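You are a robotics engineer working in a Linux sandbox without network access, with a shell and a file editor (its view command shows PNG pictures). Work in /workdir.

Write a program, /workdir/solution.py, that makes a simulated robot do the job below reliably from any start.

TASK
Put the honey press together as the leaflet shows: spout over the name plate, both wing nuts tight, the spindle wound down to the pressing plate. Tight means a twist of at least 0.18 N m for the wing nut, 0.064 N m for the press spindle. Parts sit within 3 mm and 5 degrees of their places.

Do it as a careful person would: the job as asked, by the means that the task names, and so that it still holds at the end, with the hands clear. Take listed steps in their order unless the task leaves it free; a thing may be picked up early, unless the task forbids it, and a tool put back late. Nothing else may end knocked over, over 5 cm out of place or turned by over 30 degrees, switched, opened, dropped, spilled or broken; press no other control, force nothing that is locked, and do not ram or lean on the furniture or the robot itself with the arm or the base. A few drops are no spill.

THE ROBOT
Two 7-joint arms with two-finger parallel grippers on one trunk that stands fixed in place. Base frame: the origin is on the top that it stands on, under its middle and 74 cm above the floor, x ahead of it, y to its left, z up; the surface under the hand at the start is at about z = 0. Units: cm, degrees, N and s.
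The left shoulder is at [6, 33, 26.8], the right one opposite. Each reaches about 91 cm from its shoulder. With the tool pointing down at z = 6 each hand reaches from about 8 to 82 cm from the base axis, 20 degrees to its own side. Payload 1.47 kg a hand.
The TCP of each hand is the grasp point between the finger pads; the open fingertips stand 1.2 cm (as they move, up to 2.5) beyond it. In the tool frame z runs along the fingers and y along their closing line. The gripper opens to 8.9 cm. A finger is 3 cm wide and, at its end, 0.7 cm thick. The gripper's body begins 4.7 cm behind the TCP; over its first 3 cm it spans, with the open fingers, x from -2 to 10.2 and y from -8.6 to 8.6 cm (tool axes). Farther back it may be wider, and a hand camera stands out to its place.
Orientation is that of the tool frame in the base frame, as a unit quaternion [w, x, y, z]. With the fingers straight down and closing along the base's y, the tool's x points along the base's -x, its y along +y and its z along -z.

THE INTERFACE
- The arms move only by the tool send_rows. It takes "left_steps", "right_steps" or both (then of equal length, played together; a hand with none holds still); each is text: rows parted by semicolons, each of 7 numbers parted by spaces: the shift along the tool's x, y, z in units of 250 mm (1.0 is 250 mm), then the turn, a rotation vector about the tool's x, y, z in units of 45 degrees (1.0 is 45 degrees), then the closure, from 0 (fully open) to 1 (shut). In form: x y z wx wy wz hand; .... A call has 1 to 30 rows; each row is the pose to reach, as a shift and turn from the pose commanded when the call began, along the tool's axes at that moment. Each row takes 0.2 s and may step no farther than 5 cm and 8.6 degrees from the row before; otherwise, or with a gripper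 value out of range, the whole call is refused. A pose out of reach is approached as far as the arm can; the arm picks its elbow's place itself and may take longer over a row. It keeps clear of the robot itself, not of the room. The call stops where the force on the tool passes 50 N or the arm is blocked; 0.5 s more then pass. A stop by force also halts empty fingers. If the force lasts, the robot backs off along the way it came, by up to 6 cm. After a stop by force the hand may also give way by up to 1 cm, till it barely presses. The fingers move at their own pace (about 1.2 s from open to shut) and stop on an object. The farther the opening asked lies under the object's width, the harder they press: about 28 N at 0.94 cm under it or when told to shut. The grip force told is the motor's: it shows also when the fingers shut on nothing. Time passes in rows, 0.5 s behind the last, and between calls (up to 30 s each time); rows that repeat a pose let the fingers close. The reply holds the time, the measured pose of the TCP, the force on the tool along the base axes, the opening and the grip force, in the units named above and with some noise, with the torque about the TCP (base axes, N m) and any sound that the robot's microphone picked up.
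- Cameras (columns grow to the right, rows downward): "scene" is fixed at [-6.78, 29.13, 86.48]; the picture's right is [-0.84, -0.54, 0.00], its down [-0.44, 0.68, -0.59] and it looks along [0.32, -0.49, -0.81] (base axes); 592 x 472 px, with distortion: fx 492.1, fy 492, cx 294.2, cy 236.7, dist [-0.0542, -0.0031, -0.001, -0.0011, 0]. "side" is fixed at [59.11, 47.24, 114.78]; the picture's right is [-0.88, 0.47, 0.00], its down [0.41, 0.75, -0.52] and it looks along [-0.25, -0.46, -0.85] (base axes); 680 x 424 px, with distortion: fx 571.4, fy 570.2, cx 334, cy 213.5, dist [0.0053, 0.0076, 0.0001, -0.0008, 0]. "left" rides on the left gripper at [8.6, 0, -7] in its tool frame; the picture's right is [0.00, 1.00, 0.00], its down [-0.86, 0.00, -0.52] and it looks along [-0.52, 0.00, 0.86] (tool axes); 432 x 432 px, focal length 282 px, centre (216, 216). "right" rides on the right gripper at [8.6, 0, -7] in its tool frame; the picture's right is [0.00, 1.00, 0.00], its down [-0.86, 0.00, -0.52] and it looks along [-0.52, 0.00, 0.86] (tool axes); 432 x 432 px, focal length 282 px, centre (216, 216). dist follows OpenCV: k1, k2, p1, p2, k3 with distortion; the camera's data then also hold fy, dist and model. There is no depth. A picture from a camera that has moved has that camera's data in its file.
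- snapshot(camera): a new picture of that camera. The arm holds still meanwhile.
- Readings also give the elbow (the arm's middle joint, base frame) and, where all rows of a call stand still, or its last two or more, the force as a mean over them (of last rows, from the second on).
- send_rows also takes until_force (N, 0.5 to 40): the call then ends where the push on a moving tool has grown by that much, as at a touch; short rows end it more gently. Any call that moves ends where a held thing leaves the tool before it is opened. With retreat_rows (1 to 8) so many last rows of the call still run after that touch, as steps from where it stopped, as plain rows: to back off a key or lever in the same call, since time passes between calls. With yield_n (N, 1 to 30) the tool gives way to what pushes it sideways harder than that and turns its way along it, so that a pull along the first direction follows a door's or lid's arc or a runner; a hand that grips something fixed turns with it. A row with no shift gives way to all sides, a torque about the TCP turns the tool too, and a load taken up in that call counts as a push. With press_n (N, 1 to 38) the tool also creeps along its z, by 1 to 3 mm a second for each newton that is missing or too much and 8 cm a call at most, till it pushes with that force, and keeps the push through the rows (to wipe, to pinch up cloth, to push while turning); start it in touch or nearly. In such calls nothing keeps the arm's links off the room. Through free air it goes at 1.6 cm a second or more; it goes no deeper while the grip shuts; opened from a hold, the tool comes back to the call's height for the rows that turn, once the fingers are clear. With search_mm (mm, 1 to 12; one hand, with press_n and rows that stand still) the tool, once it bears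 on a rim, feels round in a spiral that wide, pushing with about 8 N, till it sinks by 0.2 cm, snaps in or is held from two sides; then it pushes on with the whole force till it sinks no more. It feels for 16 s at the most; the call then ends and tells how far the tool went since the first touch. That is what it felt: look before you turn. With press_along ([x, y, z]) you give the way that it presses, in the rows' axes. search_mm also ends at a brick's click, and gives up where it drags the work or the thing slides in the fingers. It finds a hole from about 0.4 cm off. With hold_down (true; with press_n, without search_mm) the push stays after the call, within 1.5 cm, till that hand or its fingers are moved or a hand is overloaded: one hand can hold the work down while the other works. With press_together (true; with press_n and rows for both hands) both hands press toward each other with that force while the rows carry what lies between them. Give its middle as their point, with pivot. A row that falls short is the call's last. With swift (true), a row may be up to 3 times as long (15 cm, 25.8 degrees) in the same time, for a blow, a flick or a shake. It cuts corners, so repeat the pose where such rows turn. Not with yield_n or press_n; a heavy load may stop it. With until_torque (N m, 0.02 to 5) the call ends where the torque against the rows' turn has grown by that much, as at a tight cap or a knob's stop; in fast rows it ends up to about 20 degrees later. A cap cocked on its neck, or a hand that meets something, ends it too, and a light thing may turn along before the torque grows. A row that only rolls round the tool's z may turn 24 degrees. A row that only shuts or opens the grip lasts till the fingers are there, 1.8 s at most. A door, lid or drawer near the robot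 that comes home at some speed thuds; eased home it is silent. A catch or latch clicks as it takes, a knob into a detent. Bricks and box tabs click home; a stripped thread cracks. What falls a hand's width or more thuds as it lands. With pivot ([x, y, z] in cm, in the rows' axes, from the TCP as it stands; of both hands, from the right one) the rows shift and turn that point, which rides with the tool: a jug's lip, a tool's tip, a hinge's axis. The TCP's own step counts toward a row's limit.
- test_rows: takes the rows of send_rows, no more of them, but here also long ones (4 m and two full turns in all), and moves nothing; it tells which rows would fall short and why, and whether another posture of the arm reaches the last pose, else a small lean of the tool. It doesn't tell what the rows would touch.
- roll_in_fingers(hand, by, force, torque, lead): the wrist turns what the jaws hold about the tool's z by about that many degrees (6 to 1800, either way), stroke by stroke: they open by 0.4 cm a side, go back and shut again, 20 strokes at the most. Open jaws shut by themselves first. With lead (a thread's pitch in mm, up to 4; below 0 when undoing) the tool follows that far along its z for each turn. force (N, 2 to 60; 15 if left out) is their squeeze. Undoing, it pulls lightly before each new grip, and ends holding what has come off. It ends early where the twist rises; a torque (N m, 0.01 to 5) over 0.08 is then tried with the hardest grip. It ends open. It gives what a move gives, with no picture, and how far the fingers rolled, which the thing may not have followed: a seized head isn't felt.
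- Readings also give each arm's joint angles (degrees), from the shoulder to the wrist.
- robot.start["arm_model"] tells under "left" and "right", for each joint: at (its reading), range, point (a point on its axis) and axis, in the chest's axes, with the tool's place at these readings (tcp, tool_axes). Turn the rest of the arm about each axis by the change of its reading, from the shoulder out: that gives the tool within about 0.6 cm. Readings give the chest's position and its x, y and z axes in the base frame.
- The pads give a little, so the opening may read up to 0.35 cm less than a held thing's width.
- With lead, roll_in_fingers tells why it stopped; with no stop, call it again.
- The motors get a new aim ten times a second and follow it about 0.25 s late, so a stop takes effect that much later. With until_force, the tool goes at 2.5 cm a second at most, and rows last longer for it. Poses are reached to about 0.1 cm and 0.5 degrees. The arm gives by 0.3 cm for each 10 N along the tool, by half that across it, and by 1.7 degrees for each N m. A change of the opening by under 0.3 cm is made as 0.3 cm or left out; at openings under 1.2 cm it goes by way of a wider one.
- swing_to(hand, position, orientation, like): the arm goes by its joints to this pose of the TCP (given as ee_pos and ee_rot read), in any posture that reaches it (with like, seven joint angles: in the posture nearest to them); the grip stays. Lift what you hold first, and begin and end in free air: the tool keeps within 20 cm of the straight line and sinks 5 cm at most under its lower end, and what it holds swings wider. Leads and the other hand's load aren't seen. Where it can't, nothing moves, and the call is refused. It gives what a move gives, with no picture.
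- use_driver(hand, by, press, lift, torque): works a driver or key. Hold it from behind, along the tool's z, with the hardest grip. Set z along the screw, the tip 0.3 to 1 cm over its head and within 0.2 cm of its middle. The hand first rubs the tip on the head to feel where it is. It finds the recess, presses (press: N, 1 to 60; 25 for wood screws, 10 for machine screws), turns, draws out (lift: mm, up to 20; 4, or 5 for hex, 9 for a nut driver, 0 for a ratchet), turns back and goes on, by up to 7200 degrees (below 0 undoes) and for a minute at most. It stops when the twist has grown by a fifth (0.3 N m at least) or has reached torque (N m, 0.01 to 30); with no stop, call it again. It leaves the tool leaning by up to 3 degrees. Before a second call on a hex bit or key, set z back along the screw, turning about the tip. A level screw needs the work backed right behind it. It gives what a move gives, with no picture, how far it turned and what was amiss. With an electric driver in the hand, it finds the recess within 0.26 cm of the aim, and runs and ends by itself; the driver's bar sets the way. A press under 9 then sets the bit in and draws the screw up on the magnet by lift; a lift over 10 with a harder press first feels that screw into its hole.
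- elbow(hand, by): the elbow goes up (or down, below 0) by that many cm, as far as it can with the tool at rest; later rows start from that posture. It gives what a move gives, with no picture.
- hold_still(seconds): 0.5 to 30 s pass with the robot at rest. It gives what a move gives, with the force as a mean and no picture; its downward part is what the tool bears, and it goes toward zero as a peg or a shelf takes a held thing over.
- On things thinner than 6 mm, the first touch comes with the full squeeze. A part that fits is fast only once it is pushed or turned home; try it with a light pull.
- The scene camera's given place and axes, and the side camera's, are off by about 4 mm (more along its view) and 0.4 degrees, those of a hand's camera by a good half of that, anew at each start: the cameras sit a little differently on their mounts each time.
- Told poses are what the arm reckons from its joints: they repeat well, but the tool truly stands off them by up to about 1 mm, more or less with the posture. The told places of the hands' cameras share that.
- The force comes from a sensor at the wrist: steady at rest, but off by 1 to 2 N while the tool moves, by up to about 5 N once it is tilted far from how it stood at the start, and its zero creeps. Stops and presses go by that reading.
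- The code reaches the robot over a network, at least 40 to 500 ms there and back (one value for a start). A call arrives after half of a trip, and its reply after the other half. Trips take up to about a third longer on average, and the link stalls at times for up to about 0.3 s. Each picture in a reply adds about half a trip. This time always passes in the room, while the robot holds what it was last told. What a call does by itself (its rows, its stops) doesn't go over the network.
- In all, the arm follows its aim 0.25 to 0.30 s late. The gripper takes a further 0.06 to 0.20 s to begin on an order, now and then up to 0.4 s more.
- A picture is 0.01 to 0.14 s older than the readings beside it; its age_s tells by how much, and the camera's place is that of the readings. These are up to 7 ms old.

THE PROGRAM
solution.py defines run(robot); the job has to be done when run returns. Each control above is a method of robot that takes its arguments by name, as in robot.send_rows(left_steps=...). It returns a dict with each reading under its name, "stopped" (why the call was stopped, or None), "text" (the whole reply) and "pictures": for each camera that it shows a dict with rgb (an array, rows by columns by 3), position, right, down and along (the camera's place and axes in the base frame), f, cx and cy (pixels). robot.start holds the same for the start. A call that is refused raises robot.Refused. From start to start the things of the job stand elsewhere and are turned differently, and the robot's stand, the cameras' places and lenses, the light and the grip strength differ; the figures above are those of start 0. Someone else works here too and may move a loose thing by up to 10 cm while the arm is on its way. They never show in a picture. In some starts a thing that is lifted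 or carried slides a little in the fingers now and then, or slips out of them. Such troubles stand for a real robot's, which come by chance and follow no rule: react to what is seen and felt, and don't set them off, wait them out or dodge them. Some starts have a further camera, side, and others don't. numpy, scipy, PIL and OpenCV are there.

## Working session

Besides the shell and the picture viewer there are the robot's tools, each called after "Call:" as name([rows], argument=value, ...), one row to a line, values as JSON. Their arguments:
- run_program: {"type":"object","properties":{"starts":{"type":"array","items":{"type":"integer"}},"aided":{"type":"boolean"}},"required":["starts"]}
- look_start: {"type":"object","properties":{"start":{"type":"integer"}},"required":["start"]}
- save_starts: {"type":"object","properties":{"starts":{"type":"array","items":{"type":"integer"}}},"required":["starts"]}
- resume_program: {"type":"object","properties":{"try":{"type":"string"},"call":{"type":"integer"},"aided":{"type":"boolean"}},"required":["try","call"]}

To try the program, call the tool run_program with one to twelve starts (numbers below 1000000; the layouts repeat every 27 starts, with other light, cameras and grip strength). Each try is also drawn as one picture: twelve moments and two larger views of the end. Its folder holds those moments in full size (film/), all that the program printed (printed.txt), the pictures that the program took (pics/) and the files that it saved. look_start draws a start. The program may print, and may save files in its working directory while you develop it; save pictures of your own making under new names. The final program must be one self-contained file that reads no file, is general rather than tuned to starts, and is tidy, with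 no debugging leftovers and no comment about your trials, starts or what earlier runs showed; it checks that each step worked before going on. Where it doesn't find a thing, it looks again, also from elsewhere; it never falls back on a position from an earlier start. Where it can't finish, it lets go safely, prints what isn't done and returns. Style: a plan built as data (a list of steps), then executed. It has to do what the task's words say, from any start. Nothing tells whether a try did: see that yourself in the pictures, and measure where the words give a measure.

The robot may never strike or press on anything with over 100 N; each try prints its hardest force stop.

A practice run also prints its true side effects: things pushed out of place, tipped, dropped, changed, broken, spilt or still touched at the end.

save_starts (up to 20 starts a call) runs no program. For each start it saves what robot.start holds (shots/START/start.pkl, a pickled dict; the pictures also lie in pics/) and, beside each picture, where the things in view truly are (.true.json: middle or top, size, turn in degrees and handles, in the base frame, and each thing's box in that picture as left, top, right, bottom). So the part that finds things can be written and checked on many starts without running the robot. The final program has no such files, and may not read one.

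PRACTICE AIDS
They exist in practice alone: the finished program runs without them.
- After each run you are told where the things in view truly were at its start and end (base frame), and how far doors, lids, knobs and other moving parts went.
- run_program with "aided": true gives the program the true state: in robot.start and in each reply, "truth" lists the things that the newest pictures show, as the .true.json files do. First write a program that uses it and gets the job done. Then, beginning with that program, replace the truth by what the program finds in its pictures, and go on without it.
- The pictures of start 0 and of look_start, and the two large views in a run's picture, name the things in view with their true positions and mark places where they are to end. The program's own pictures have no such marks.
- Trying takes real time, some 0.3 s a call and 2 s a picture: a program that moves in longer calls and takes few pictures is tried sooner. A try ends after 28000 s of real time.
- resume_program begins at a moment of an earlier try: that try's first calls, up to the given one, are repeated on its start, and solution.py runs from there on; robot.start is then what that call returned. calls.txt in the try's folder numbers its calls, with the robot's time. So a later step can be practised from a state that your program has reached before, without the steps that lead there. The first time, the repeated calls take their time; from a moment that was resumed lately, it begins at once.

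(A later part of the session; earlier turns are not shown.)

```bash
cd /workdir && cat src/30_kin.py src/50_arm.py src/60_hands.py
```

```text
# ---------------------------------------------------------------------------- model of the arms

LINKS = np.array([[0, 0, 0], [0, 0, 0], [0, 0, 29.3], [5.25, 0, 0], [-7.75, 0, 34.25], [0, 0, 0],
                  [-7.6, 0, 9.7], [0, 0, 14.98]])
CAMERA = shift(8.585, 0, -7.008) @ turn('y', -31.13) @ turn('z', 90)
WIDEST = 8.88
# link, one end, other end, radius: of the right arm; the left one is its mirror image
CAPSULES = [(0, (0, -1.5, 0), (0, 5, 0), 5.3),
            (1, (0, 8, 0), (0, 8, 12), 4.8), (1, (0, 5, 12.5), (0, 0, 12.5), 5.0), (1, (0, 0, 16), (0, 0, 19), 4.7),
            (2, (0, 0, -7), (4, 0, -2), 4.7), (2, (5.25, 1, 0), (5.25, -5, 0), 4.9),
            (3, (0, -7.5, 0), (-7.75, -7.5, 9), 4.3), (3, (-7.75, -4, 9.5), (-7.75, 0, 9.5), 4.6),
            (3, (-7.75, 0, 13), (-7.75, 0, 18), 4.3),
            (4, (0, -1, -14), (0, -6, -7), 3.7), (4, (0, -6.3, -3.5), (0, -6.3, 0), 3.7),
            (5, (0, -3, 0), (0, 1.5, 0), 4.2), (5, (-4, 0, 0), (-7.6, 0, -1), 4.2), (5, (-7.6, 0, 2), (-7.6, 0, 9), 4.1)]
MAST = [((0, 0, 0), (0, 0, 5), 5.0), ((7, 0, 8), (-11, 0, 10), 3.5), ((0.5, 0, 10), (-16.5, 0, 70), 2.4),
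        ((-15, 0, 76), (-11, 0, 83), 7.0)]
# margins to the room: of the links, the hand's body, the fingers and the travelling hand; to the robot itself
LINK_MARGIN, HAND_MARGIN, FINGER_MARGIN, TRAVEL_MARGIN, SELF_MARGIN = 1.8, 0.7, 0.08, 2.2, 1.0
CARRY = STUD_TOP + 4.2      # the hand and its load travel above this height


def beads(a, b, radius, gap=3.5):
    """Spheres (x, y, z, radius) that fill a capsule."""
    count = 1 + math.ceil(math.dist(a, b) / gap)
    return np.c_[np.linspace(a, b, count), np.full(count, radius)]


def fingertip(opening):
    """How far the fingertips stand beyond the TCP."""
    return math.sqrt(5.5 ** 2 - (opening / 2 - 0.89) ** 2) - 3.0


def finger_spheres(opening):
    y, z = opening / 2, fingertip(opening)
    side = [(x, y + 0.35, z - back, 0.35) for x in np.linspace(-1.2, 1.2, 5) for back in (0.35, 0.95)]
    side += [(x, y + 0.6, z - back, 0.6) for x in (-0.95, 0, 0.95) for back in (1.5, 2.5, 3.5)]
    return np.array([(x, s * y, z, r) for x, y, z, r in side for s in (-1, 1)])


def hand_spheres(opening):
    y, z = opening / 2, fingertip(opening)
    a = math.radians(40.2) - math.asin((y - 0.89) / 5.5)
    knuckle = (3.5 + 4.4 * math.cos(a) - 2.4 * math.sin(a), -9.1 + 4.4 * math.sin(a) + 2.4 * math.cos(a))
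    side = [(0, y + 1.3, z - 5, 1.4), (0, (y + 1.3 + knuckle[0]) / 2, (z - 5 + knuckle[1]) / 2, 1.4),
            (0, *knuckle, 1.3), (0, 1.2, -6.7, 2.1), (0, 3.6, -6.7, 2.1), (1.3, 4.7, -5.5, 0.8),
            (-1.3, 4.7, -5.5, 0.8), (0, 2.7, -9.5, 2.9), (0, 1.2, -12.5, 3.9), (0, 4.8, -16.5, 1.3)]
    middle = [(8.7, 0, -8.3, 2.8), (5.3, 0, -11, 1.4), (-4, 0, -10, 2.6), (-4, 0, -13, 2.6), (0, 0, -9, 3.0)]
    return np.array([(x, s * y, z, r) for x, y, z, r in side for s in (-1, 1)] + middle)


def hand_solids(opening):
    """What of the hand gets in the way of its camera."""
    y, z = opening / 2, fingertip(opening)
    return [box((-1.6, 1.6), sorted((s * (y - 0.08), s * (y + thick))), span) for s in (-1, 1)
            for thick, span in ((0.85, (z - 1, z + 0.1)), (1.35, (z - 4.3, z - 0.7)), (4.5, (-8, z - 4)))]


def carried(frames, spheres):
    """The spheres' middles for each of many poses."""
    return spheres[:, :3] @ frames[:, :3, :3].transpose(0, 2, 1) + frames[:, None, :3, 3]


def room_gap(middles, radii, solids):
    """For each set of spheres, its least distance from the solids."""
    gap = np.full(len(middles), np.inf)
    low, high = middles.min(1), middles.max(1)
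    bound = np.linalg.norm(high - low, axis=1) / 2 + radii.max() + 4
    for solid in solids:
        near = solid.distance((low + high) / 2) < bound
        if near.any():
            gap[near] = np.minimum(gap[near], (solid.distance(middles[near]) - radii).min(1))
    return gap


def sphere_gap(middles, radii, others, other_radii):
    square = np.sum(middles ** 2, -1)[..., None] + np.sum(others ** 2, -1)[..., None, :] \
        - 2 * middles @ np.swapaxes(others, -1, -2)
    return (np.sqrt(np.maximum(square, 0)) - radii[:, None] - other_radii).min((1, 2))


def headroom(T, spheres):
    """The shift upward that brings spheres which ride with a pose to the height for travel."""
    return shift(z=max(0, CARRY - np.min(apply(T, spheres[:, :3])[:, 2] - spheres[:, 3])))


class Room:
    """What an arm must keep clear of: solids, the table first, and spheres of the robot's other parts.

    A hand that travels has a load, which may be empty, and keeps a wider margin.
    """

    def __init__(self, solids, robot, openings, load=None):
        self.solids, self.robot, self.travel = solids, robot, load is not None
        self.body = np.concatenate([hand_spheres(w) for w in openings] + [load] * self.travel)
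        self.fingers = np.concatenate([finger_spheres(w) for w in openings])
        self.hand = np.r_[self.body, self.fingers[::3]]

    def hand_gap(self, tools):
        """Clearance of the hand and its load at many tool poses."""
        spheres, margin = (self.hand, TRAVEL_MARGIN) if self.travel else (self.body, HAND_MARGIN)
        middles = carried(tools, spheres)
        gaps = [room_gap(middles, spheres[:, 3] + margin, self.solids),
                sphere_gap(middles, spheres[:, 3] + SELF_MARGIN, self.robot[:, :3], self.robot[:, 3])]
        if not self.travel:
            middles, radii = carried(tools, self.fingers), self.fingers[:, 3] + FINGER_MARGIN
            table = room_gap(middles, radii, self.solids[:1])
            gaps += [4 * room_gap(middles, radii, self.solids[1:]), np.where(table < 0, table, np.inf)]
        return np.min(gaps, 0)


class Chain:
    """Kinematics and shape of one arm. Its methods take many postures at once."""

    def __init__(self, model, chest):
        self.shoulder = np.array(model['point'][0]) + chest
        mirror = math.copysign(1, model['axis'][0][2])
        self.signs = np.array([mirror, 1, mirror, 1, mirror, 1, mirror])
        self.limits = np.array(model['range'], float).T
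        self.spheres = [np.concatenate([beads(a, b, r) for k, a, b, r in CAPSULES if k == link]) * [1, mirror, 1, 1]
                        for link in range(6)]
        x, y, z = self.shoulder
        self.column = np.r_[beads((x, y, 2), (x, y, z - 5), 4.8), [(x, y, -1, 6.6)]]
        self.starts = self.random_postures(40)

    def random_postures(self, count):
        return np.random.default_rng(1).uniform([-110, -70, -90, 50, -150, 10, -170],
                                                [130, 50, 90, 150, 150, 130, 170], (count, 7))

    def frames(self, q):
        """The frames of the seven links and of the tool."""
        angles = np.radians(np.atleast_2d(q) * self.signs)
        T = np.tile(pose(self.shoulder), (len(angles), 1, 1))
        frames = np.empty((len(angles), 8, 4, 4))
        for k, (c, s) in enumerate(zip(np.cos(angles).T[:, :, None], np.sin(angles).T[:, :, None])):
            T[:, :3, 3] += T[:, :3, :3] @ LINKS[k]
            i, j = (2, 0) if k % 2 else (0, 1)
            T[:, :3, i], T[:, :3, j] = c * T[:, :3, i] + s * T[:, :3, j], c * T[:, :3, j] - s * T[:, :3, i]
            frames[:, k] = T
        frames[:, 7] = T @ (pose(LINKS[7]) @ turn('z', 180))
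        return frames

    def track(self, q, goals, rounds, damping=1e-4):
        """Goes to the goals with the least joint motion, as the robot does. Gives the miss too."""
        for k in range(rounds + 1):
            frames = self.frames(q)
            tool = frames[:, 7]
            spin = Rotation.from_matrix(goals[:, :3, :3] @ tool[:, :3, :3].transpose(0, 2, 1)).as_rotvec()
            error = np.c_[(goals[:, :3, 3] - tool[:, :3, 3]) / 20, spin]
            if k == rounds:
                return q, 20 * np.linalg.norm(error, axis=1)
            axes = np.stack([frames[:, j, :3, 2 - j % 2] for j in range(7)], 1) * self.signs[:, None]
            J = np.concatenate([np.cross(axes, tool[:, None, :3, 3] - frames[:, :7, :3, 3]) / 20, axes], 2)
            step = (J @ np.linalg.solve(J.transpose(0, 2, 1) @ J + damping * np.eye(6), error[..., None]))[..., 0]
            q = q + np.degrees(step / np.maximum(1, np.abs(step).max(1, keepdims=True) / 0.6))

    def body(self, q, opening):
        """All spheres of the arm in one posture."""
        frames = self.frames(q)[0]
        groups = list(zip(frames, self.spheres)) + [(frames[7], hand_spheres(opening)),
                                                    (frames[7], finger_spheres(opening)[::5])]
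        return np.concatenate([np.c_[apply(T, s[:, :3]), s[:, 3]] for T, s in groups])

    def clearance(self, q, room):
        """By how much each posture keeps its margins; below 0 it does not."""
        frames = self.frames(q)
        links = [(carried(frames[:, k], s), s[:, 3]) for k, s in enumerate(self.spheres)]
        links.append((carried(frames[:, 7], room.hand), room.hand[:, 3]))

        def group(*which):
            return np.concatenate([links[k][0] for k in which], 1), np.concatenate([links[k][1] for k in which])

        arm, radii = group(1, 2, 3, 4, 5)
        gaps = [room.hand_gap(frames[:, 7]), room_gap(arm, radii + LINK_MARGIN, room.solids),
                sphere_gap(arm, radii + SELF_MARGIN, room.robot[:, :3], room.robot[:, 3]),
                sphere_gap(*group(3, 4, 5, 6), self.column[:, :3], self.column[:, 3] + SELF_MARGIN),
                sphere_gap(*group(4, 5, 6), *group(0, 1)) - SELF_MARGIN,
                sphere_gap(*group(6), *group(2, 3)) - SELF_MARGIN,
                np.minimum(q - self.limits[0] - 8, self.limits[1] - 8 - q).min(1) / 8,
                (q[:, 3] - 35) / 8]
        return np.min(gaps, 0)

    def follow(self, q, tools, room):
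        """Runs each posture along its row of tool poses; gives the last posture and least clearance."""
        q, gap = q.copy(), np.full(len(q), np.inf)
        for k in range(tools.shape[1]):
            alive = np.flatnonzero(gap > -1)
            if not len(alive):
                break
            q[alive], miss = self.track(q[alive], tools[alive, k], 2)
            gap[alive] = np.minimum(gap[alive], np.where(miss < 0.1, self.clearance(q[alive], room), -9))
        return q, gap

    def way(self, start, goal, room, tilt=180):
        """Postures between which the joints may move in straight lines from start to goal."""
        ends = np.array([start, goal])
        end_gaps = np.minimum(self.clearance(ends, room), 1.0) - 0.15
        pointing = self.frames(ends)[:, 7, :3, 2]
        upright = np.cos(min(np.pi, np.arccos(np.clip(-pointing[:, 2].max(), -1, 1)) + np.radians(tilt)))

        def free(q):
            away = np.abs(q[:, None] - ends).max(2)
            need = np.minimum(end_gaps + np.maximum(away - 6, 0) / 15, 1.0).min(1)
            return (self.clearance(q, room) >= need) & (-self.frames(q)[:, 7, 2, 2] >= upright)

        def line(a, b):
            return np.linspace(a, b, 2 + int(np.max(np.abs(b - a) * [2, 2, 2, 2, 1, 1, 0.6]) / 5))

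        if free(line(start, goal)).all():
            return [goal]
        rng = np.random.default_rng(2)
        for spread in (1.0, 2.0):
            nodes = start + (goal - start) * rng.uniform(-0.2, 1.2, (500, 1)).clip(0, 1) \
                + rng.normal(0, spread, (500, 7)) * rng.uniform(4, 20, (500, 1))
            nodes = np.r_[ends, nodes[free(nodes)][:160]]
            lengths = np.linalg.norm((nodes[:, None] - nodes) * [1, 1, 1, 1, 0.7, 0.7, 0.4], axis=2) + 15
            checked = set()
            for _ in range(500):
                cost, before = dijkstra(lengths, indices=0, return_predecessors=True)
                if not np.isfinite(cost[1]):
                    break
                path = [1]
                while path[0]:
                    path.insert(0, before[path[0]])
                for a, b in zip(path, path[1:]):
                    if (a, b) not in checked and not free(line(nodes[a], nodes[b])).all():
                        lengths[a, b] = lengths[b, a] = 0
                        break
                    checked.add((a, b))
                else:
                    return list(nodes[path[1:]])
        return None


def sampled(corners, step=2.5, angle=12):
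    """Tool poses along many routes, each given by its corner poses."""
    corners = np.array(corners)
    tools = [corners[:, 0]]
    for A, B in zip(corners.transpose(1, 0, 2, 3), corners.transpose(1, 0, 2, 3)[1:]):
        move = B[:, :3, 3] - A[:, :3, 3]
        spin = Rotation.from_matrix(A[:, :3, :3].transpose(0, 2, 1) @ B[:, :3, :3]).as_rotvec(degrees=True)
        count = max(1, math.ceil(max(np.linalg.norm(move, axis=1).max() / step,
                                     np.linalg.norm(spin, axis=1).max() / angle)))
        for t in np.arange(1, count + 1) / count:
            T = A.copy()
            T[:, :3, 3] += t * move
            T[:, :3, :3] = A[:, :3, :3] @ Rotation.from_rotvec(t * spin, degrees=True).as_matrix()
            tools.append(T)
    return np.stack(tools, 1)


def crowding(gap):
    """The cost of little clearance."""
    return 3 * np.exp(-np.clip(gap, 0, 3))


@dataclass
class Route:
    """Tool poses to pass in straight lines, what they stand for, and the posture found for the first."""
    corners: list
    cost: float = 0.0
    choice: object = None
    posture: np.ndarray = None
    straight: bool = False


def solve(chain, now, routes, room, travel, batch=20):
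    """The routes that the arm can run, best first. The room 'travel' holds for the way there."""
    if not routes:
        return []
    tools = sampled([route.corners for route in routes])
    gap = room.hand_gap(tools.reshape(-1, 4, 4)).reshape(len(routes), -1).min(1)
    gap = np.minimum(gap, travel.hand_gap(tools[:, 0]))
    here, room_now = chain.frames(now)[0, 7], chain.clearance(now[None], travel)[0]
    own = np.array([route.cost for route in routes])
    least = own + crowding(gap)
    turning = np.array([apart(here, T)[1] for T in tools[:, 0]])
    order = [k for k in np.argsort(least + turning / 300, kind='stable') if gap[k] >= 0]

    def rate(q, which, straight):
        _, gaps = chain.follow(q, tools[which], room)
        costs = own[which] + crowding(gaps) + 0.5 * (not straight) + np.abs(q - now) @ [1, 1, 1, 1, 1, 1, 0.3] / 250 \
            + np.maximum(np.abs(q) - [130, 55, 130, 155, 130, 130, 135], 0).sum(1) / 30 + 2.5 * (q[:, 5] < 0)
        return [Route(routes[k].corners, cost, routes[k].choice, posture, straight)
                for k, cost, posture, left in zip(which, costs, q, gaps) if left >= 0]

    def settled(k, slack):
        return found and min(route.cost for route in found) < least[k] + slack

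    found = []
    for first in range(0, len(order), batch):
        chosen = np.array(order[first:first + batch])
        if settled(chosen[0], 3):
            break
        q, gaps = chain.follow(np.tile(now, (len(chosen), 1)), sampled([[here, T] for T in tools[chosen, 0]])[:, 1:], travel)
        good = (gaps >= min(0.3, room_now - 0.1)) & (turning[chosen] < 150)
        found += rate(q[good], chosen[good], True)
        if settled(chosen[0], 1.3):
            break
        seeds = np.r_[[now], chain.starts]
        which = np.repeat(chosen, len(seeds))
        q, _ = chain.track(np.tile(seeds, (len(chosen), 1)), tools[which, 0], 14, 1e-2)
        q, miss = chain.track(wrap(q), tools[which, 0], 2)
        good = (miss < 0.05) & np.all((q > chain.limits[0]) & (q < chain.limits[1]), 1)
        found += rate(q[good], which[good], False)
    return sorted(found, key=lambda route: route.cost)

# ---------------------------------------------------------------------------- driving the arms

class Arm:
    """One arm with its gripper and camera."""

    def __init__(self, robot, side, readings):
        self.robot, self.side, self.readings = robot, side, readings
        self.chain = Chain(robot.start['arm_model'][side], np.array(robot.start['chest position']))
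        self.closure = 1 - self.reading('gripper_width') / WIDEST
        self.mount = np.zeros(6)            # how the camera truly sits, against what is told
        self.held, self.load = None, None   # the part in the fingers, and its pose in the tool's frame

    def reading(self, name):
        return np.array(self.readings[f'{self.side}_{name}'], float)

    @property
    def tool(self):
        w, x, y, z = self.reading('ee_rot')
        return pose(self.reading('ee_pos'), Rotation.from_quat([x, y, z, w]).as_matrix())

    @property
    def joints(self):
        return self.reading('joint angles')

    @property
    def opening(self):
        return float(self.reading('gripper_width'))

    def call(self, control, **arguments):
        try:
            reply = getattr(self.robot, control)(**arguments)
        except self.robot.Refused as refusal:
            raise Setback(f'{control} was refused: {refusal}') from None
        self.readings.update(reply)
        return reply

    def send(self, rows, **options):
        """Sends rows, each a shift and a rotation vector along the tool's axes."""
        text = '; '.join(' '.join(f'{v:.5f}' for v in [*(row[:3] / 25), *(row[3:] / 45), np.clip(self.closure, 0, 1)])
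                         for row in rows)
        return self.call('send_rows', **{f'{self.side}_steps': text}, **options)

    def glide(self, goal, step=3.0, **options):
        """Moves straight toward the goal; gives the last reply, which may tell of a stop."""
        while True:
            move = difference(self.tool, goal)
            count = max(1, math.ceil(max(np.linalg.norm(move[:3]) / step, np.linalg.norm(move[3:]) / 8)))
            rows = [move * k / count for k in range(1, min(count, 30) + 1)]
            aim = self.tool @ nudge(rows[-1])
            reply = self.send(rows, **options)
            if count <= 30 or reply['stopped'] or apart(self.tool, aim)[0] > 1 or apart(self.tool, aim)[1] > 3:
                return reply

    def move(self, goal, step=3.0, exact=False):
        """Moves straight to the goal, and with exact corrects what is left over."""
        for _ in range(4):
            reply = self.glide(goal, step)
            distance, angle = apart(self.tool, goal)
            if reply['stopped']:
                raise Setback(f'the {self.side} arm was stopped: {reply["stopped"]}')
            if distance < (0.03 if exact else 0.3) and angle < (0.25 if exact else 1.2):
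                return
        if distance > 0.3 or angle > 1.2:
            raise Setback(f'the {self.side} arm fell short')

    def swing(self, posture):
        """Goes by the joints to a posture, in pieces short enough to keep near a straight line."""
        start = self.joints
        path = self.chain.frames(np.linspace(start, posture, 21))[:, 7]
        chord = np.linspace(path[0, :3, 3], path[-1, :3, 3], 21)
        if np.linalg.norm(path[:, :3, 3] - chord, axis=1).max() > 14 or path[:, 2, 3].min() < chord[:, 2].min() - 3:
            self.swing((start + posture) / 2)
            return self.swing(posture)
        x, y, z, w = Rotation.from_matrix(path[-1, :3, :3]).as_quat()
        reply = self.call('swing_to', hand=self.side, position=path[-1, :3, 3].tolist(),
                          orientation=[w, x, y, z], like=posture.tolist())
        if reply['stopped'] or np.abs(self.joints - posture).max() > 12:
            raise Setback(f'the {self.side} arm did not reach its posture')

    def open(self, width):
        self.closure = 1 - width / WIDEST
        self.send([np.zeros(6)])

    def rest(self, seconds=0.5):
        self.call('hold_still', seconds=seconds)


    def picture(self):
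        self.rest()
        return View(self.call('snapshot', camera=self.side)['pictures'][self.side], self)


# ---------------------------------------------------------------------------- grips

@dataclass
class Grip:
    at: np.ndarray      # the tool's pose in the part's frame
    width: float        # of the part between the pads
    opening: float      # of the jaws on the way in and out
    cost: float = 0.0


def pinch(point, azimuth, tilt, depth, width):
    """The tool pose whose jaws close level along the azimuth and reach depth below the point.

    The tool leans by tilt about the closing line; above 0, its camera is on the upper side.
    """
    c, s = math.cos(math.radians(tilt)), abs(math.sin(math.radians(tilt)))
    from_tip = max((depth - 1.5 * s) / c, min(depth / (c + s), 0.6))
    aside = math.copysign(1.5 - (depth - from_tip * c) / s, tilt) if s > 1e-6 else 0.0
    return shift(*point) @ turn('z', azimuth - 90) @ DOWN @ turn('y', tilt) \
        @ shift(aside, 0, from_tip - fingertip(width))


TILTS = (0, 15, -15, 30)


def wall_grips(radius, rim, depth, width, azimuths):
    return [Grip(pinch(apply(turn('z', a), np.array([radius, 0, rim - 0.8])), a + flip, tilt, depth - 0.8, width),
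                 width, 2.6, abs(tilt) / 12) for a in azimuths for flip in (0, 180) for tilt in TILTS]


def upright_grips(kind):
    """The ways to hold a part that stands as it will in the press."""
    if kind == 'pan':
        return wall_grips(5.58, 3.0, 1.9, 0.4, [a for a in range(-150, 181, 15) if abs(a) > 25])
    if kind == 'basket':
        return wall_grips(4.03, 8.0, 2.1, 0.5, range(0, 360, 20))
    if kind == 'plate':
        return [Grip(pinch((0, 0, 3.8), a, tilt, 1.0, 2.2), 2.2, 4.2, abs(tilt) / 12)
                for a in range(0, 360, 20) for tilt in TILTS]
    if kind == 'bar':
        return [Grip(pinch((x, 0, 0.9), a, tilt, 0.65, 3.0), 3.0, 5.0, abs(tilt) / 6 + abs(x) / 2)
                for a in (90, -90) for x in (0, -3, 3) for tilt in TILTS]
    if kind == 'nut':
        return [Grip(pinch((0, 0, 0.9), a, 0, 0.6, 1.8), 1.8, 4.0) for a in (90, -90)]
    return [Grip(pinch((0, 0, 8.4), a, 0, 1.0, 4.5), 4.5, 6.6) for a in range(30, 390, 60)]


def bulk(kind):
    """Spheres that enclose a part, for its clearance while it is carried."""
    def ring(radius, z, size):
        return [(radius * math.cos(a), radius * math.sin(a), z, size) for a in np.radians(np.arange(0, 360, 30))]

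    return np.array({
        'pan': ring(4.6, 1.5, 1.7) + [(0, 0, 1.5, 1.6), (7.9, 0, 1.0, 1.0)],
        'basket': ring(3.0, 1.5, 1.7) + ring(3.0, 4, 1.7) + ring(3.0, 6.5, 1.7),
        'plate': ring(3.0, 0.6, 1.1) + [(0, 0, 1.2, 1.3)],
        'bar': [(x, 0, 1.0, 1.7) for x in np.linspace(-8.5, 8.5, 11)],
        'nut': [(0, 0, 0.8, 1.1), (1.3, 0, 1.4, 1.0), (-1.3, 0, 1.4, 1.0)],
        'spindle': ring(1.6, 8.4, 1.1) + [(0, 0, z, 0.7) for z in np.linspace(0.6, 7, 7)]}[kind])
```

```bash
cd /workdir && cat src/40_vision.py src/45_find.py src/65_move.py src/70_scout.py
```

```text
# ---------------------------------------------------------------------------- pictures

def pick_up(image, pixels):
    """The image's values at an array of pixel places, which has three axes."""
    pixels = np.float32(pixels)
    return cv2.remap(image, pixels[..., 0], pixels[..., 1], cv2.INTER_LINEAR, borderMode=cv2.BORDER_REPLICATE)


def ramp(value, low, high):
    return np.clip((value - low) / (high - low), 0, 1)


def sort_colours(rgb):
    """How well each pixel matches each colour, judged against the green of the table."""
    red, green, blue = np.log(cv2.GaussianBlur(rgb, (0, 0), 0.8) + 8).transpose(2, 0, 1)
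    a, b = red - green, blue - green
    greenish = (np.abs(a + b + 0.27) < 0.13) & (np.abs(a) < 0.25)
    a, b, light = (v - np.median(v[greenish] if greenish.any() else v) for v in (a, b, green))
    table = ramp(a + b, 0.14, 0.08) * ramp(b, -0.22, -0.12)
    grey = (1 - table) * ramp(a, 0.28, 0.2) * ramp(b, -0.1, -0.03)
    amber = ramp(b, -0.24, -0.4)
    wood = ramp(a, 0.14, 0.2) * ramp(b, -0.04, -0.1) * (1 - amber)
    return {'other': 1 - table, 'grey': grey, 'black': grey * ramp(light, -0.15, -0.45), 'amber': amber,
            'wood': wood, 'yellow': amber + wood, 'red': ramp(a, 0.2, 0.35) * ramp(b, -0.18, -0.08)}


def stencil(shape, outlines):
    """A mask that is 1 within the hull of each set of pixel places."""
    mask = np.zeros(shape, np.uint8)
    for outline in outlines:
        cv2.fillConvexPoly(mask, cv2.convexHull(np.int32(np.clip(outline, -3000, 3000) * 16)), 1, shift=4)
    return mask


class View:
    """A picture from a hand camera, with the place that it was taken from."""

    def __init__(self, picture, arm):
        self.arm = arm
        self.rgb = np.float32(picture['rgb'])
        axes = Rotation.from_matrix(np.array([picture['right'], picture['down'], picture['along']]).T).as_matrix()
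        self.told = pose(picture['position'], axes)
        self.tool = self.told @ inverse(CAMERA)
        self.focal, self.middle = picture['f'], np.array([picture['cx'], picture['cy']]) - 0.5
        self.size = np.array(self.rgb.shape[1::-1])
        smooth = cv2.GaussianBlur(self.rgb, (0, 0), 0.6)
        smooth /= np.median(smooth.reshape(-1, 3), 0).clip(70)
        self.contrast = smooth @ np.float32([[0.2, 0.9, 0.3], [0.3, -0.9, 0.3], [0.15, 0, -0.6]])
        self.grain = 1.2 * np.median(np.linalg.norm(np.diff(self.contrast, axis=0), axis=2))
        self.colours = sort_colours(self.rgb)
        self.hand = placed(hand_solids(arm.opening), self.tool)
        self.clear = 1 - np.float32(stencil(self.rgb.shape[:2], [self.project(solid.corners) for solid in self.hand]))

    @property
    def camera(self):
        return self.told @ nudge(self.arm.mount)

    def pixels(self, points):
        """Where points given in the camera's frame show."""
        return self.focal * points[..., :2] / np.maximum(points[..., 2:], 0.5) + self.middle

    def project(self, points):
        return self.pixels(apply(inverse(self.camera), points))

    def inside(self, pixels, rim=2):
        return np.all((pixels > rim) & (pixels < self.size - 1 - rim), -1)

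    def sees(self, points, others=()):
        """Which of the points are in the picture and not hidden."""
        seen = apply(inverse(self.camera), points)
        return self.inside(self.pixels(seen), 4) & (seen[:, 2] > 2) & ~concealed(self.camera[:3, 3], points, [*others, *self.hand])

    def outline(self, solids, T, others=(), step=5):
        """Visible edge points of solids at T (camera frame): in their frame, as pixels, their normals."""
        eye = inverse(T)[:3, 3]
        spacing = step * max(np.linalg.norm(eye), 8) / self.focal
        points, tangents = map(np.concatenate, zip(*[solid.edges(eye, spacing) for solid in solids]))
        keep = self.sees(apply(self.camera @ T, points), others)
        for solid in solids:
            keep[keep] = ~solid.hides(eye, points[keep])
        pixels = self.pixels(apply(T, points[keep]))
        along = unit(self.pixels(apply(T, points[keep] + 0.01 * tangents[keep])) - pixels)
        return points[keep], pixels, along[:, ::-1] * [1, -1]

    def crossings(self, pixels, normals, reach):
        """The four clearest edges on each normal: how far off they lie, and how clear they are (0 to 1)."""
        steps = np.arange(-reach - 2, reach + 2.01, 0.5)
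        line = pixels[:, None] + normals[:, None] * steps[:, None]
        aside = (normals[:, ::-1] * [1, -1])[:, None]
        profile = sum(pick_up(self.contrast, line + k * aside) for k in (-2, -1, 0, 1, 2)) / 5
        strength = np.linalg.norm(profile[:, 2:] - profile[:, :-2], axis=2)
        before, here, after = strength[:, :-2], strength[:, 1:-1], strength[:, 2:]
        offsets = steps[2:-2] + np.clip(0.25 * (before - after) / np.minimum(before - 2 * here + after, -1e-6), -0.5, 0.5)
        above = np.where((here >= before) & (here > after), np.maximum(here - self.grain, 0), 0)
        best = np.argsort(-above, 1)[:, :4]
        above = np.take_along_axis(above, best, 1)
        return np.take_along_axis(offsets, best, 1), above / (above + 0.015 + 0.25 * above[:, :1])


@dataclass
class Fit:
    values: np.ndarray
    support: float      # how well the model's visible edges lie on edges of the pictures, 0 to 0.8
    count: int
    pose: np.ndarray = None
    score: float = 1.0  # how well the colours match, where they were looked at


def fit_edges(sights, leeway, reaches):
    """Finds the values that lay models on the edges of pictures.

    A sight is (view, solids, place, others): place(values) is the solids' pose in the camera's
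    frame, and others may hide them. leeway tells how far from zero each value is likely to be.
    """
    leeway = np.array(leeway, float)
    values = np.zeros(len(leeway))
    for reach in reaches:
        found = []
        for view, solids, place, others in sights:
            points, pixels, normals = view.outline(solids, place(values), others)
            if len(points) > 3:
                moved = [view.pixels(apply(place(values + step), points)) - pixels for step in np.diag(leeway) * 1e-3]
                found.append((np.sum(np.array(moved) * normals, 2).T * 1e3, *view.crossings(pixels, normals, reach)))
        if not found:
            return Fit(values, 0.0, 0)
        slope, offsets, clearness = map(np.concatenate, zip(*found))
        step = np.zeros(len(leeway))
        for scale in np.geomspace(reach * 0.6, max(0.6, reach * 0.2), 12):
            misses = offsets - (slope @ step)[:, None]
            belief = clearness * np.exp(-0.5 * (misses / scale) ** 2)
            weight = belief / (belief.sum(1, keepdims=True) + 0.25) / (2 * scale) ** 2
            matrix = slope.T @ (slope * weight.sum(1)[:, None]) + np.eye(len(leeway))
            step += 1.6 ** (scale > 1) * np.linalg.solve(matrix, slope.T @ np.sum(weight * misses, 1) - values / leeway - step)
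        values = values + step * leeway
    support = np.mean(np.max(clearness * np.exp(-(misses / 1.2) ** 2), 1))
    return Fit(values, support, len(slope))


def fit_pose(views, solids, guess, leeway, reaches=(8, 4, 2), others=(), held=False):
    """Refines a pose, given in the base frame or, if held, in the tool's.

    leeway has six values: shifts and turns along the guess's own axes.
    """
    def sight(view):
        start = inverse(view.camera) @ (view.tool @ guess if held else guess)
        return view, solids, lambda values: start @ nudge(values), others

    fit = fit_edges([sight(view) for view in views], np.maximum(leeway, 1e-4), reaches)
    fit.pose = guess @ nudge(fit.values)
    return fit


# ---------------------------------------------------------------------------- finding things

class Map:
    """A level grid on which several pictures are laid over each other. Known solids are left out."""

    def __init__(self, views, low, high, cell, known):
        self.views, self.low, self.cell, self.known = views, np.array(low), cell, known
        self.places = np.stack(np.meshgrid(*[np.arange(a, b, cell) for a, b in zip(low, high)]), -1)
        self.shape, self.sights = self.places.shape[:2], {}

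    def sight(self, view, z):
        """Where the cells at height z show in a picture, and whether they do."""
        if (view, z) not in self.sights:
            eye = view.camera[:3, 3]
            points = apply(inverse(view.camera), np.dstack([self.places, np.full(self.shape, z)]))
            pixels = view.pixels(points)
            shadows = [eye[:2] + (c[:, :2] - eye[:2]) * (eye[2] - z) / (eye[2] - c[:, 2:].clip(z, eye[2] - 1))
                       for c in (solid.corners for solid in self.known) if c[:, 2].max() > z - 0.2]
            hidden = stencil(self.shape, [(shadow - self.low) / self.cell for shadow in shadows])
            self.sights[view, z] = pixels, view.inside(pixels) * (points[..., 2] > 1) * (1 - hidden) * pick_up(view.clear, pixels)
        return self.sights[view, z]

    def layer(self, colour, z):
        """How well the cells at height z match a colour. One sight of the table rules out all 'other'."""
        sights = [self.sight(view, z) for view in self.views]
        match = np.array([pick_up(view.colours[colour], pixels) for view, (pixels, _) in zip(self.views, sights)])
        shows = np.array([shows for _, shows in sights])
        if colour == 'other':
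            return np.float32(1 - np.max((1 - match) * shows, 0))
        return np.float32(np.sum(match * shows, 0) / (np.sum(shows, 0) + 0.05))

    def extent(self):
        """The corners of the table, as far as it shows."""
        table = ndimage.binary_opening(self.layer('other', 0) < 0.4, np.ones((5, 5)))
        labels, count = ndimage.label(table)
        if not count:
            raise Setback('the table is not in sight')
        places = self.places[labels == 1 + np.bincount(labels[table] - 1).argmax()]
        return places.min(0), places.max(0)

    def clutter(self):
        """Tubes that cover the larger patches where something unknown hides the table."""
        shown = np.any([self.sight(view, 0)[1] > 0.5 for view in self.views], 0)
        hidden = ndimage.binary_closing((self.layer('other', 0) > 0.6) & shown, np.ones((3, 3)))
        sizes = cv2.distanceTransform(np.uint8(hidden), cv2.DIST_L2, 5) * self.cell
        tubes = []
        while sizes.max() > 2.3 and len(tubes) < 20:
            radius, middle = float(sizes.max()), self.places[np.unravel_index(sizes.argmax(), self.shape)]
            tubes.append(tube(radius + 0.7, (0, 15 if radius < 8 else 27), at=shift(*middle)))
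            sizes[np.linalg.norm(self.places - middle, axis=2) < radius + 0.7] = 0
        return tubes

    def search(self, solids, lie, count):
        """The places where the pattern of these solids stands out best, as (score, pose)."""
        areas = {}
        for solid in placed(solids, lie.at):
            if solid.colour:
                areas.setdefault(solid.colour, []).append(solid.corners)
        levels = {colour: self.layer(colour, round(2 * np.percentile(np.concatenate(corners)[:, 2], 60)) / 2)
                  for colour, corners in areas.items()}
        extent = np.hypot(*np.concatenate(sum(areas.values(), []))[:, :2].T).max()
        half = int((extent + 2) / self.cell)
        yaws = np.linspace(0, lie.period, math.ceil(lie.period / max(4, 30 / extent)) or 1, endpoint=False)
        scores = np.zeros((len(yaws), *self.shape), np.float32)
        for score, yaw in zip(scores, yaws):
            masks = {colour: stencil((2 * half + 1,) * 2, [apply(turn('z', yaw), c)[:, :2] / self.cell + half for c in corners])
                     for colour, corners in areas.items()}
            away = cv2.distanceTransform(1 - np.max(list(masks.values()), 0), cv2.DIST_L2, 5) * self.cell
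            for colour, mask in masks.items():
                around = (away > 0.3) & (cv2.distanceTransform(1 - mask, cv2.DIST_L2, 5) * self.cell < 1.5)
                kernel = (mask - around * mask.sum() / max(around.sum(), 1)) / np.sum(list(masks.values()))
                score += cv2.filter2D(levels[colour], -1, np.float32(kernel), borderType=cv2.BORDER_REPLICATE)
        best = scores.max(0)
        peaks = np.argwhere((best == ndimage.maximum_filter(best, int(3 / self.cell))) & (best > 0.15))
        return [(best[i, j], standing(*self.places[i, j], 0, yaws[scores[:, i, j].argmax()]) @ lie.at)
                for i, j in sorted(peaks, key=lambda peak: -best[tuple(peak)])[:count]]


def identify(area, kind, count=3):
    """The fits of a kind of thing on a map, best first."""
    fits = []
    for lie in LIES[kind]:
        for score, guess in area.search(SHAPES[kind], lie, count):
            fit = fit_pose(area.views, SHAPES[kind], guess, lie.leeway, others=area.known)
            fit.score = score
            fits.append(fit)
    return sorted(fits, key=lambda fit: -fit.score * fit.support)
# ---------------------------------------------------------------------------- moving about

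PARKED = {'left': np.array([-10.0, -20, 0, 95, 0, 105, 0]), 'right': np.array([90.0, 0, -90, 70, 0, 110, 0])}


class NoRoom(Setback):
    """The arm cannot get there and keep clear of the room."""


def kind_of(name):
    return name.split()[0]


def shape_of(name, T):
    return placed(SHAPES[kind_of(name)], T)


class Bench:
    """What is known of the room: the table's corner between two walls, the things and the clutter.

    Until it has been seen, the walls are taken to be as near as the arms allow, and the back of
    the table to be full of tall things.
    """

    def __init__(self):
        self.corner = np.array([64.0, -47.0])
        self.clutter = [box((45, 200), (-200, 200), (0, 28))]
        self.poses = {}

    def things(self, without=()):
        return self.clutter + [solid for name, T in self.poses.items() if name not in without for solid in shape_of(name, T)]

    def solids(self, without=(), floor=0):
        x, y = self.corner
        return [box((-40, 200), (-200, 200), (-50, floor)), box((x, 300), (-300, 300), (0, 300)),
                box((-300, 300), (-300, y), (0, 300))] + self.things(without)


class Mover:
    """Takes one arm at a time to where it is needed, while the other is parked.

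    The hand travels high, and goes straight down to its work and straight up from it.
    """

    def __init__(self, robot, bench):
        readings = dict(robot.start)
        self.bench = bench
        self.arms = [Arm(robot, side, readings) for side in ('right', 'left')]

    def other(self, arm):
        return self.arms[1 - self.arms.index(arm)]

    def rest_of_robot(self, arm, posture):
        other = self.other(arm)
        return np.concatenate([beads(*piece) for piece in MAST] + [other.chain.column, other.chain.body(posture, WIDEST)])

    def room(self, arm, openings, without=()):
        return Room(self.bench.solids([*without, arm.held]), self.rest_of_robot(arm, PARKED[self.other(arm).side]), openings)

    def travel(self, arm, held, load, openings=None, parked=True):
        """The room for travel with a part at the pose load in the hand."""
        spheres = bulk(kind_of(held)) if held else np.zeros((0, 4))
        spheres[:, :3] = apply(load if held else np.eye(4), spheres[:, :3])
        other = self.other(arm)
        return Room(self.bench.solids([held], floor=10), self.rest_of_robot(arm, PARKED[other.side] if parked else other.joints),
                    openings or (arm.opening,), spheres)

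    def rise(self, arm):
        up = headroom(arm.tool, self.travel(arm, arm.held, arm.load).hand)
        if up[2, 3] > 0.5:
            arm.move(up @ arm.tool, step=2)

    def swing(self, arm, posture, room):
        way = arm.chain.way(arm.joints, posture, room, tilt=20 if arm.held else 180)
        if way is None:
            raise NoRoom(f'there is no clear way for the {arm.side} arm')
        for q in way:
            arm.swing(q)

    def park(self, arm):
        if np.abs(arm.joints - PARKED[arm.side]).max() > 12:
            self.rise(arm)
            self.swing(arm, PARKED[arm.side], self.travel(arm, arm.held, arm.load, parked=False))

    def plan(self, arm, routes, openings=None, without=(), carrying=None):
        """The routes that this arm can run, best first, each now begun at the height for travel.

        With carrying, a (part, load, posture), the plan is for a later moment.
        """
        if carrying is None:
            self.rise(arm)
        held, load, posture = carrying or (arm.held, arm.load, arm.joints)
        travel = self.travel(arm, held, load, openings)
        routes = [Route([headroom(route.corners[0], travel.hand) @ route.corners[0], *route.corners], route.cost, route.choice)
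                  for route in routes]
        return solve(arm.chain, posture, routes, self.room(arm, openings or (arm.opening,), without), travel)

    def start(self, arm, routes):
        """Brings the arm to the beginning of the first planned route that it can get to."""
        self.park(self.other(arm))
        for route in routes[:3]:
            try:
                if route.straight:
                    arm.move(route.corners[0])
                else:
                    self.swing(arm, route.posture, self.travel(arm, arm.held, arm.load))
                    arm.move(route.corners[0])
                return route
            except NoRoom:
                continue
        raise NoRoom(f'the {arm.side} arm has no room')

    def go(self, arm, routes, openings=None, without=()):
        return self.start(arm, self.plan(arm, routes, openings, without))

    def look(self, arm, point, distances, tilts, azimuths, spots=None, without=()):
        """Takes a picture of a point. The choices are dicts of value: cost; spots should be in sight."""
        routes = []
        for (distance, a), (tilt, b), (azimuth, c) in itertools.product(distances.items(), tilts.items(), azimuths.items()):
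            tool = viewpoint(point, azimuth, tilt, distance)
            hidden = 0 if spots is None else np.mean(concealed((tool @ CAMERA)[:3, 3], spots, self.bench.things(without)))
            routes.append(Route([tool], a + b + c + 8 * hidden))
        arm.move(self.go(arm, routes).corners[1], step=2)
        return arm.picture()


def viewpoint(point, azimuth, tilt, distance):
    """The tool pose that shows a point a little above the picture's middle, clear of the fingers."""
    sight = np.array([-math.sin(math.radians(24)), 0, math.cos(math.radians(24))])
    return shift(*point) @ turn('z', azimuth + 180) @ DOWN @ turn('y', tilt) @ shift(*-(CAMERA[:3, 3] + distance * sight))


def around(azimuth):
    """Azimuths to choose from, with their costs."""
    return {azimuth + aside: abs(aside) / 25 for aside in (0, 30, -30, 60, -60)}


# ---------------------------------------------------------------------------- looking about

STATIONS = [(33, -32, 180), (33, 8, 180), (30, 22, 90), (30, -5, 0), (36, -30, 0), (26, -52, -30)]
LARGE = ('leaflet', 'rest', 'basket', 'pan', 'plate', 'bar')
SMALL = ('spindle', 'nut 1', 'nut 2')
FIRM = 0.27         # the least support that a fit from close by must have


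class Scout:
    """Keeps the bench up to date by looking."""

    def __init__(self, mover):
        self.mover, self.bench, self.poses = mover, mover.bench, mover.bench.poses
        self.mounted = set()        # the parts that are on the press and move with it
        self.calibrated, self.surveys = set(), 0
        feet = [arm.chain.shoulder[:2] for arm in mover.arms] + [(0, 0)]
        self.robot = [tube(radius, span, at=shift(*foot)) for foot in feet for radius, span in ((6.8, (0, 2)), (5, (0, 22)))]

    def area(self, views, cell, middle=None, radius=None, without=()):
        x, y = self.bench.corner
        low, high = np.array([-6, y + 0.5]), np.array([x - 0.5, 52])
        if middle is not None:
            low, high = np.maximum(low, middle[:2] - radius), np.minimum(high, middle[:2] + radius)
        return Map(views, low, high, cell, self.robot + self.bench.things(without))

    def survey(self):
        """Looks over the whole table, each time from other places, and finds all that is loose."""
        arm, views = self.mover.arms[0], []
        arm.open(WIDEST)
        aside = 5 * math.sin(2.3 * self.surveys)
        for x, y, azimuth in STATIONS:
            point = (x - aside, max(y + aside, self.bench.corner[1] + 15), 0)
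            with contextlib.suppress(NoRoom):
                views.append(self.mover.look(arm, point, {52: 0, 46: 1}, {24: 0, 12: 0.7}, around(azimuth + 4 * aside)))
            if views and 'frame' not in self.poses:
                low, high = Map(views, (0, -90), (95, 40), 0.4, []).extent()
                self.bench.corner = np.array([max(high[0], self.bench.corner[0]), min(low[1], self.bench.corner[1])])
        self.surveys += 1
        self.find_frame(views)
        if arm not in self.calibrated:
            views += self.calibrate(arm)
        self.find_loose(views)

    def find_frame(self, views):
        area = self.area(views, 0.4)
        area.known = self.robot
        fits = identify(area, 'frame')
        if not fits or fits[0].score < 0.3:
            raise Setback('the frame is not in sight')
        old = self.poses.setdefault('frame', fits[0].pose)
        self.move_press(min((fits[0].pose @ turn('z', a) for a in (0, 180)), key=lambda T: apart(old, T)[1]))

    def move_press(self, frame):
        change = frame @ inverse(self.poses['frame'])
        for name in self.mounted | {'frame'}:
            self.poses[name] = change @ self.poses[name]

    def find_loose(self, views):
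        self.bench.clutter = []
        for name in set(LARGE + SMALL) - self.mounted:
            self.poses.pop(name, None)
        for names, cell in ((LARGE, 0.4), (SMALL, 0.25)):
            for name in names:
                if name not in self.mounted:
                    fits = identify(self.area(views, cell), kind_of(name))
                    if fits and fits[0].score * fits[0].support > 0.08:
                        self.poses[name] = fits[0].pose
            self.bench.clutter = self.bench.clutter or self.area(views, 0.4).clutter()
        if 'pan' in self.poses.keys() - self.mounted:
            self.find_spout(views)

    def find_spout(self, views):
        guesses = [self.poses['pan'] @ turn('z', yaw) for yaw in range(0, 360, 4)]
        along = np.array([(x, y, 1.3) for y in (0, -1.2, 1.2) for x in (6.8, 7.4, 8.0, 8.5)])
        points = np.concatenate([apply(T, along) for T in guesses])
        hiders = self.robot + self.bench.things(['pan']) + shape_of('pan', guesses[0])[:1]
        shows = np.array([view.sees(points, hiders) for view in views])
        match = np.array([pick_up(view.colours['grey'], view.project(points)[None])[0] for view in views])
        grey = (np.sum(match * shows, 0) / (np.sum(shows, 0) + 0.05)).reshape(len(guesses), 3, -1).mean(2)
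        self.poses['pan'] = guesses[ndimage.uniform_filter1d(grey @ [1, -0.5, -0.5], 3, mode='wrap').argmax()]

    def calibrate(self, arm):
        """Looks at the frame from four sides and finds from that how the camera sits on the hand."""
        views, frame = [], self.poses['frame']
        for azimuth in (-90, 0, 90, 180):
            with contextlib.suppress(NoRoom):
                views.append(self.mover.look(arm, apply(frame, np.array([0, 0, 4])), {30: 0, 35: 1}, {0: 0, 10: 1}, around(azimuth)))
        solids, others = SHAPES['frame'], [solid for name in self.mounted for solid in shape_of(name, self.poses[name])]
        sights = [(view, solids, lambda v, told=view.told: inverse(told @ nudge(v[:6])) @ frame @ nudge(v[6:]), others)
                  for view in views]
        fit = fit_edges(sights, (0.15, 0.15, 0.2, 0.2, 0.2, 0.15, 0.6, 0.6, 0.03, 0.05, 0.05, 2), (8, 4, 2, 2))
        if len(views) < 3 or fit.support < FIRM:
            raise Setback('the frame does not show clearly from all sides')
        arm.mount = fit.values[:6]
        self.calibrated.add(arm)
        self.move_press(frame @ nudge(fit.values[6:]))
        return views

    def name_plate(self):
        """Turns the frame's pose so that the name plate is on its -x side."""
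        arm = self.mover.arms[0]
        face = np.array([(-6.75, y, 1.1) for y in [*np.linspace(-3, 3, 12), *np.linspace(4.2, 6, 6), *np.linspace(-6, -4.2, 6)]])
        sides = sorted((self.poses['frame'] @ turn('z', a) for a in (0, 180)), key=lambda T: -T[0, 0])
        for side in sides:
            points = apply(side, face)
            choices = {heading(side) + 180 + aside: abs(aside) / 40 for aside in (0, 20, -20, 40, -40)}
            with contextlib.suppress(NoRoom):
                view = self.mover.look(arm, points.mean(0), {28: 0, 34: 0.5}, {0: 0, 10: 1}, choices, points)
                shows = view.sees(points, self.bench.things())
                green = pick_up(view.rgb, view.project(points)[None])[0, :, 1]
                middle, flanks = green[:12][shows[:12]], green[12:][shows[12:]]
                if min(len(middle), len(flanks)) > 3 and np.median(middle) > 1.35 * np.median(flanks):
                    self.poses['frame'] = side
                    return
        raise Setback('the name plate is not in sight')

    def pose_of(self, name):
        if name not in self.poses:
            raise Setback(f'the {kind_of(name)} is not in sight')
        return self.poses[name]

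    def close_views(self, name, distance):
        """Two pictures of a part from different sides, by the first arm that has room for them."""
        middle = apply(self.pose_of(name), bulk(kind_of(name))[:, :3]).mean(0)
        spots = middle + np.c_[np.r_[circle(1.5, 4), [(0, 0)]], np.full(5, 0.5)]
        distances, tilts = {distance: 0, distance + 5: 1, distance + 11: 2}, {0: 0, 15: 0.7}
        for arm in self.mover.arms:
            with contextlib.suppress(NoRoom):
                first = self.mover.look(arm, middle, distances, tilts, dict.fromkeys(range(0, 360, 45), 0), spots, [name])
                azimuths = {heading(arm.tool) + a: (180 - abs(a)) / 60 for a in (180, 135, -135, 90, -90, 60, -60)}
                views = [first, self.mover.look(arm, middle, distances, tilts, azimuths, spots, [name])]
                if arm not in self.calibrated:
                    self.calibrate(arm)
                return middle, views
        raise NoRoom(f'no arm has room to look at the {kind_of(name)}')

    def inspect(self, name):
        """Finds from close by how a small part lies."""
        middle, views = self.close_views(name, 18 if kind_of(name) == 'nut' else 22)
        area = self.area(views, 0.15, middle, 9, [name])
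        fits = identify(area, kind_of(name), 2)
        if not fits or fits[0].support < FIRM:
            raise Setback(f'the {kind_of(name)} is no longer where it was')
        self.poses[name] = fits[0].pose

    def refit(self, name, views, leeway, reaches=(12, 5, 2), others=()):
        """Corrects the pose of a thing that should be about where it was. leeway is along the base axes."""
        T = self.pose_of(name)
        held = [arm.held for arm in self.mover.arms]
        leeway = np.sqrt(np.reshape(leeway, (2, 3)) ** 2 @ T[:3, :3] ** 2).ravel()
        fit = fit_pose(views, SHAPES[kind_of(name)], T, leeway, reaches, [*others, *self.bench.things([name, *held])])
        if fit.support < FIRM:
            raise Setback(f'the {kind_of(name)} is no longer where it was')
        if name == 'frame':
            self.move_press(fit.pose)
        self.poses[name] = fit.pose
        return fit.pose

    def in_hand(self, arm, view):
        """Finds how the held part sits in the fingers, even if it has slid in them."""
        solids, others = SHAPES[kind_of(arm.held)], self.bench.things([arm.held])
        fit = fit_pose([view], solids, arm.load, (0.1, 0.1, 0.06, 1.5, 1.5, 1.5), (8, 4, 2), others, held=True)
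        arm.load = fit.pose
        return fit
```

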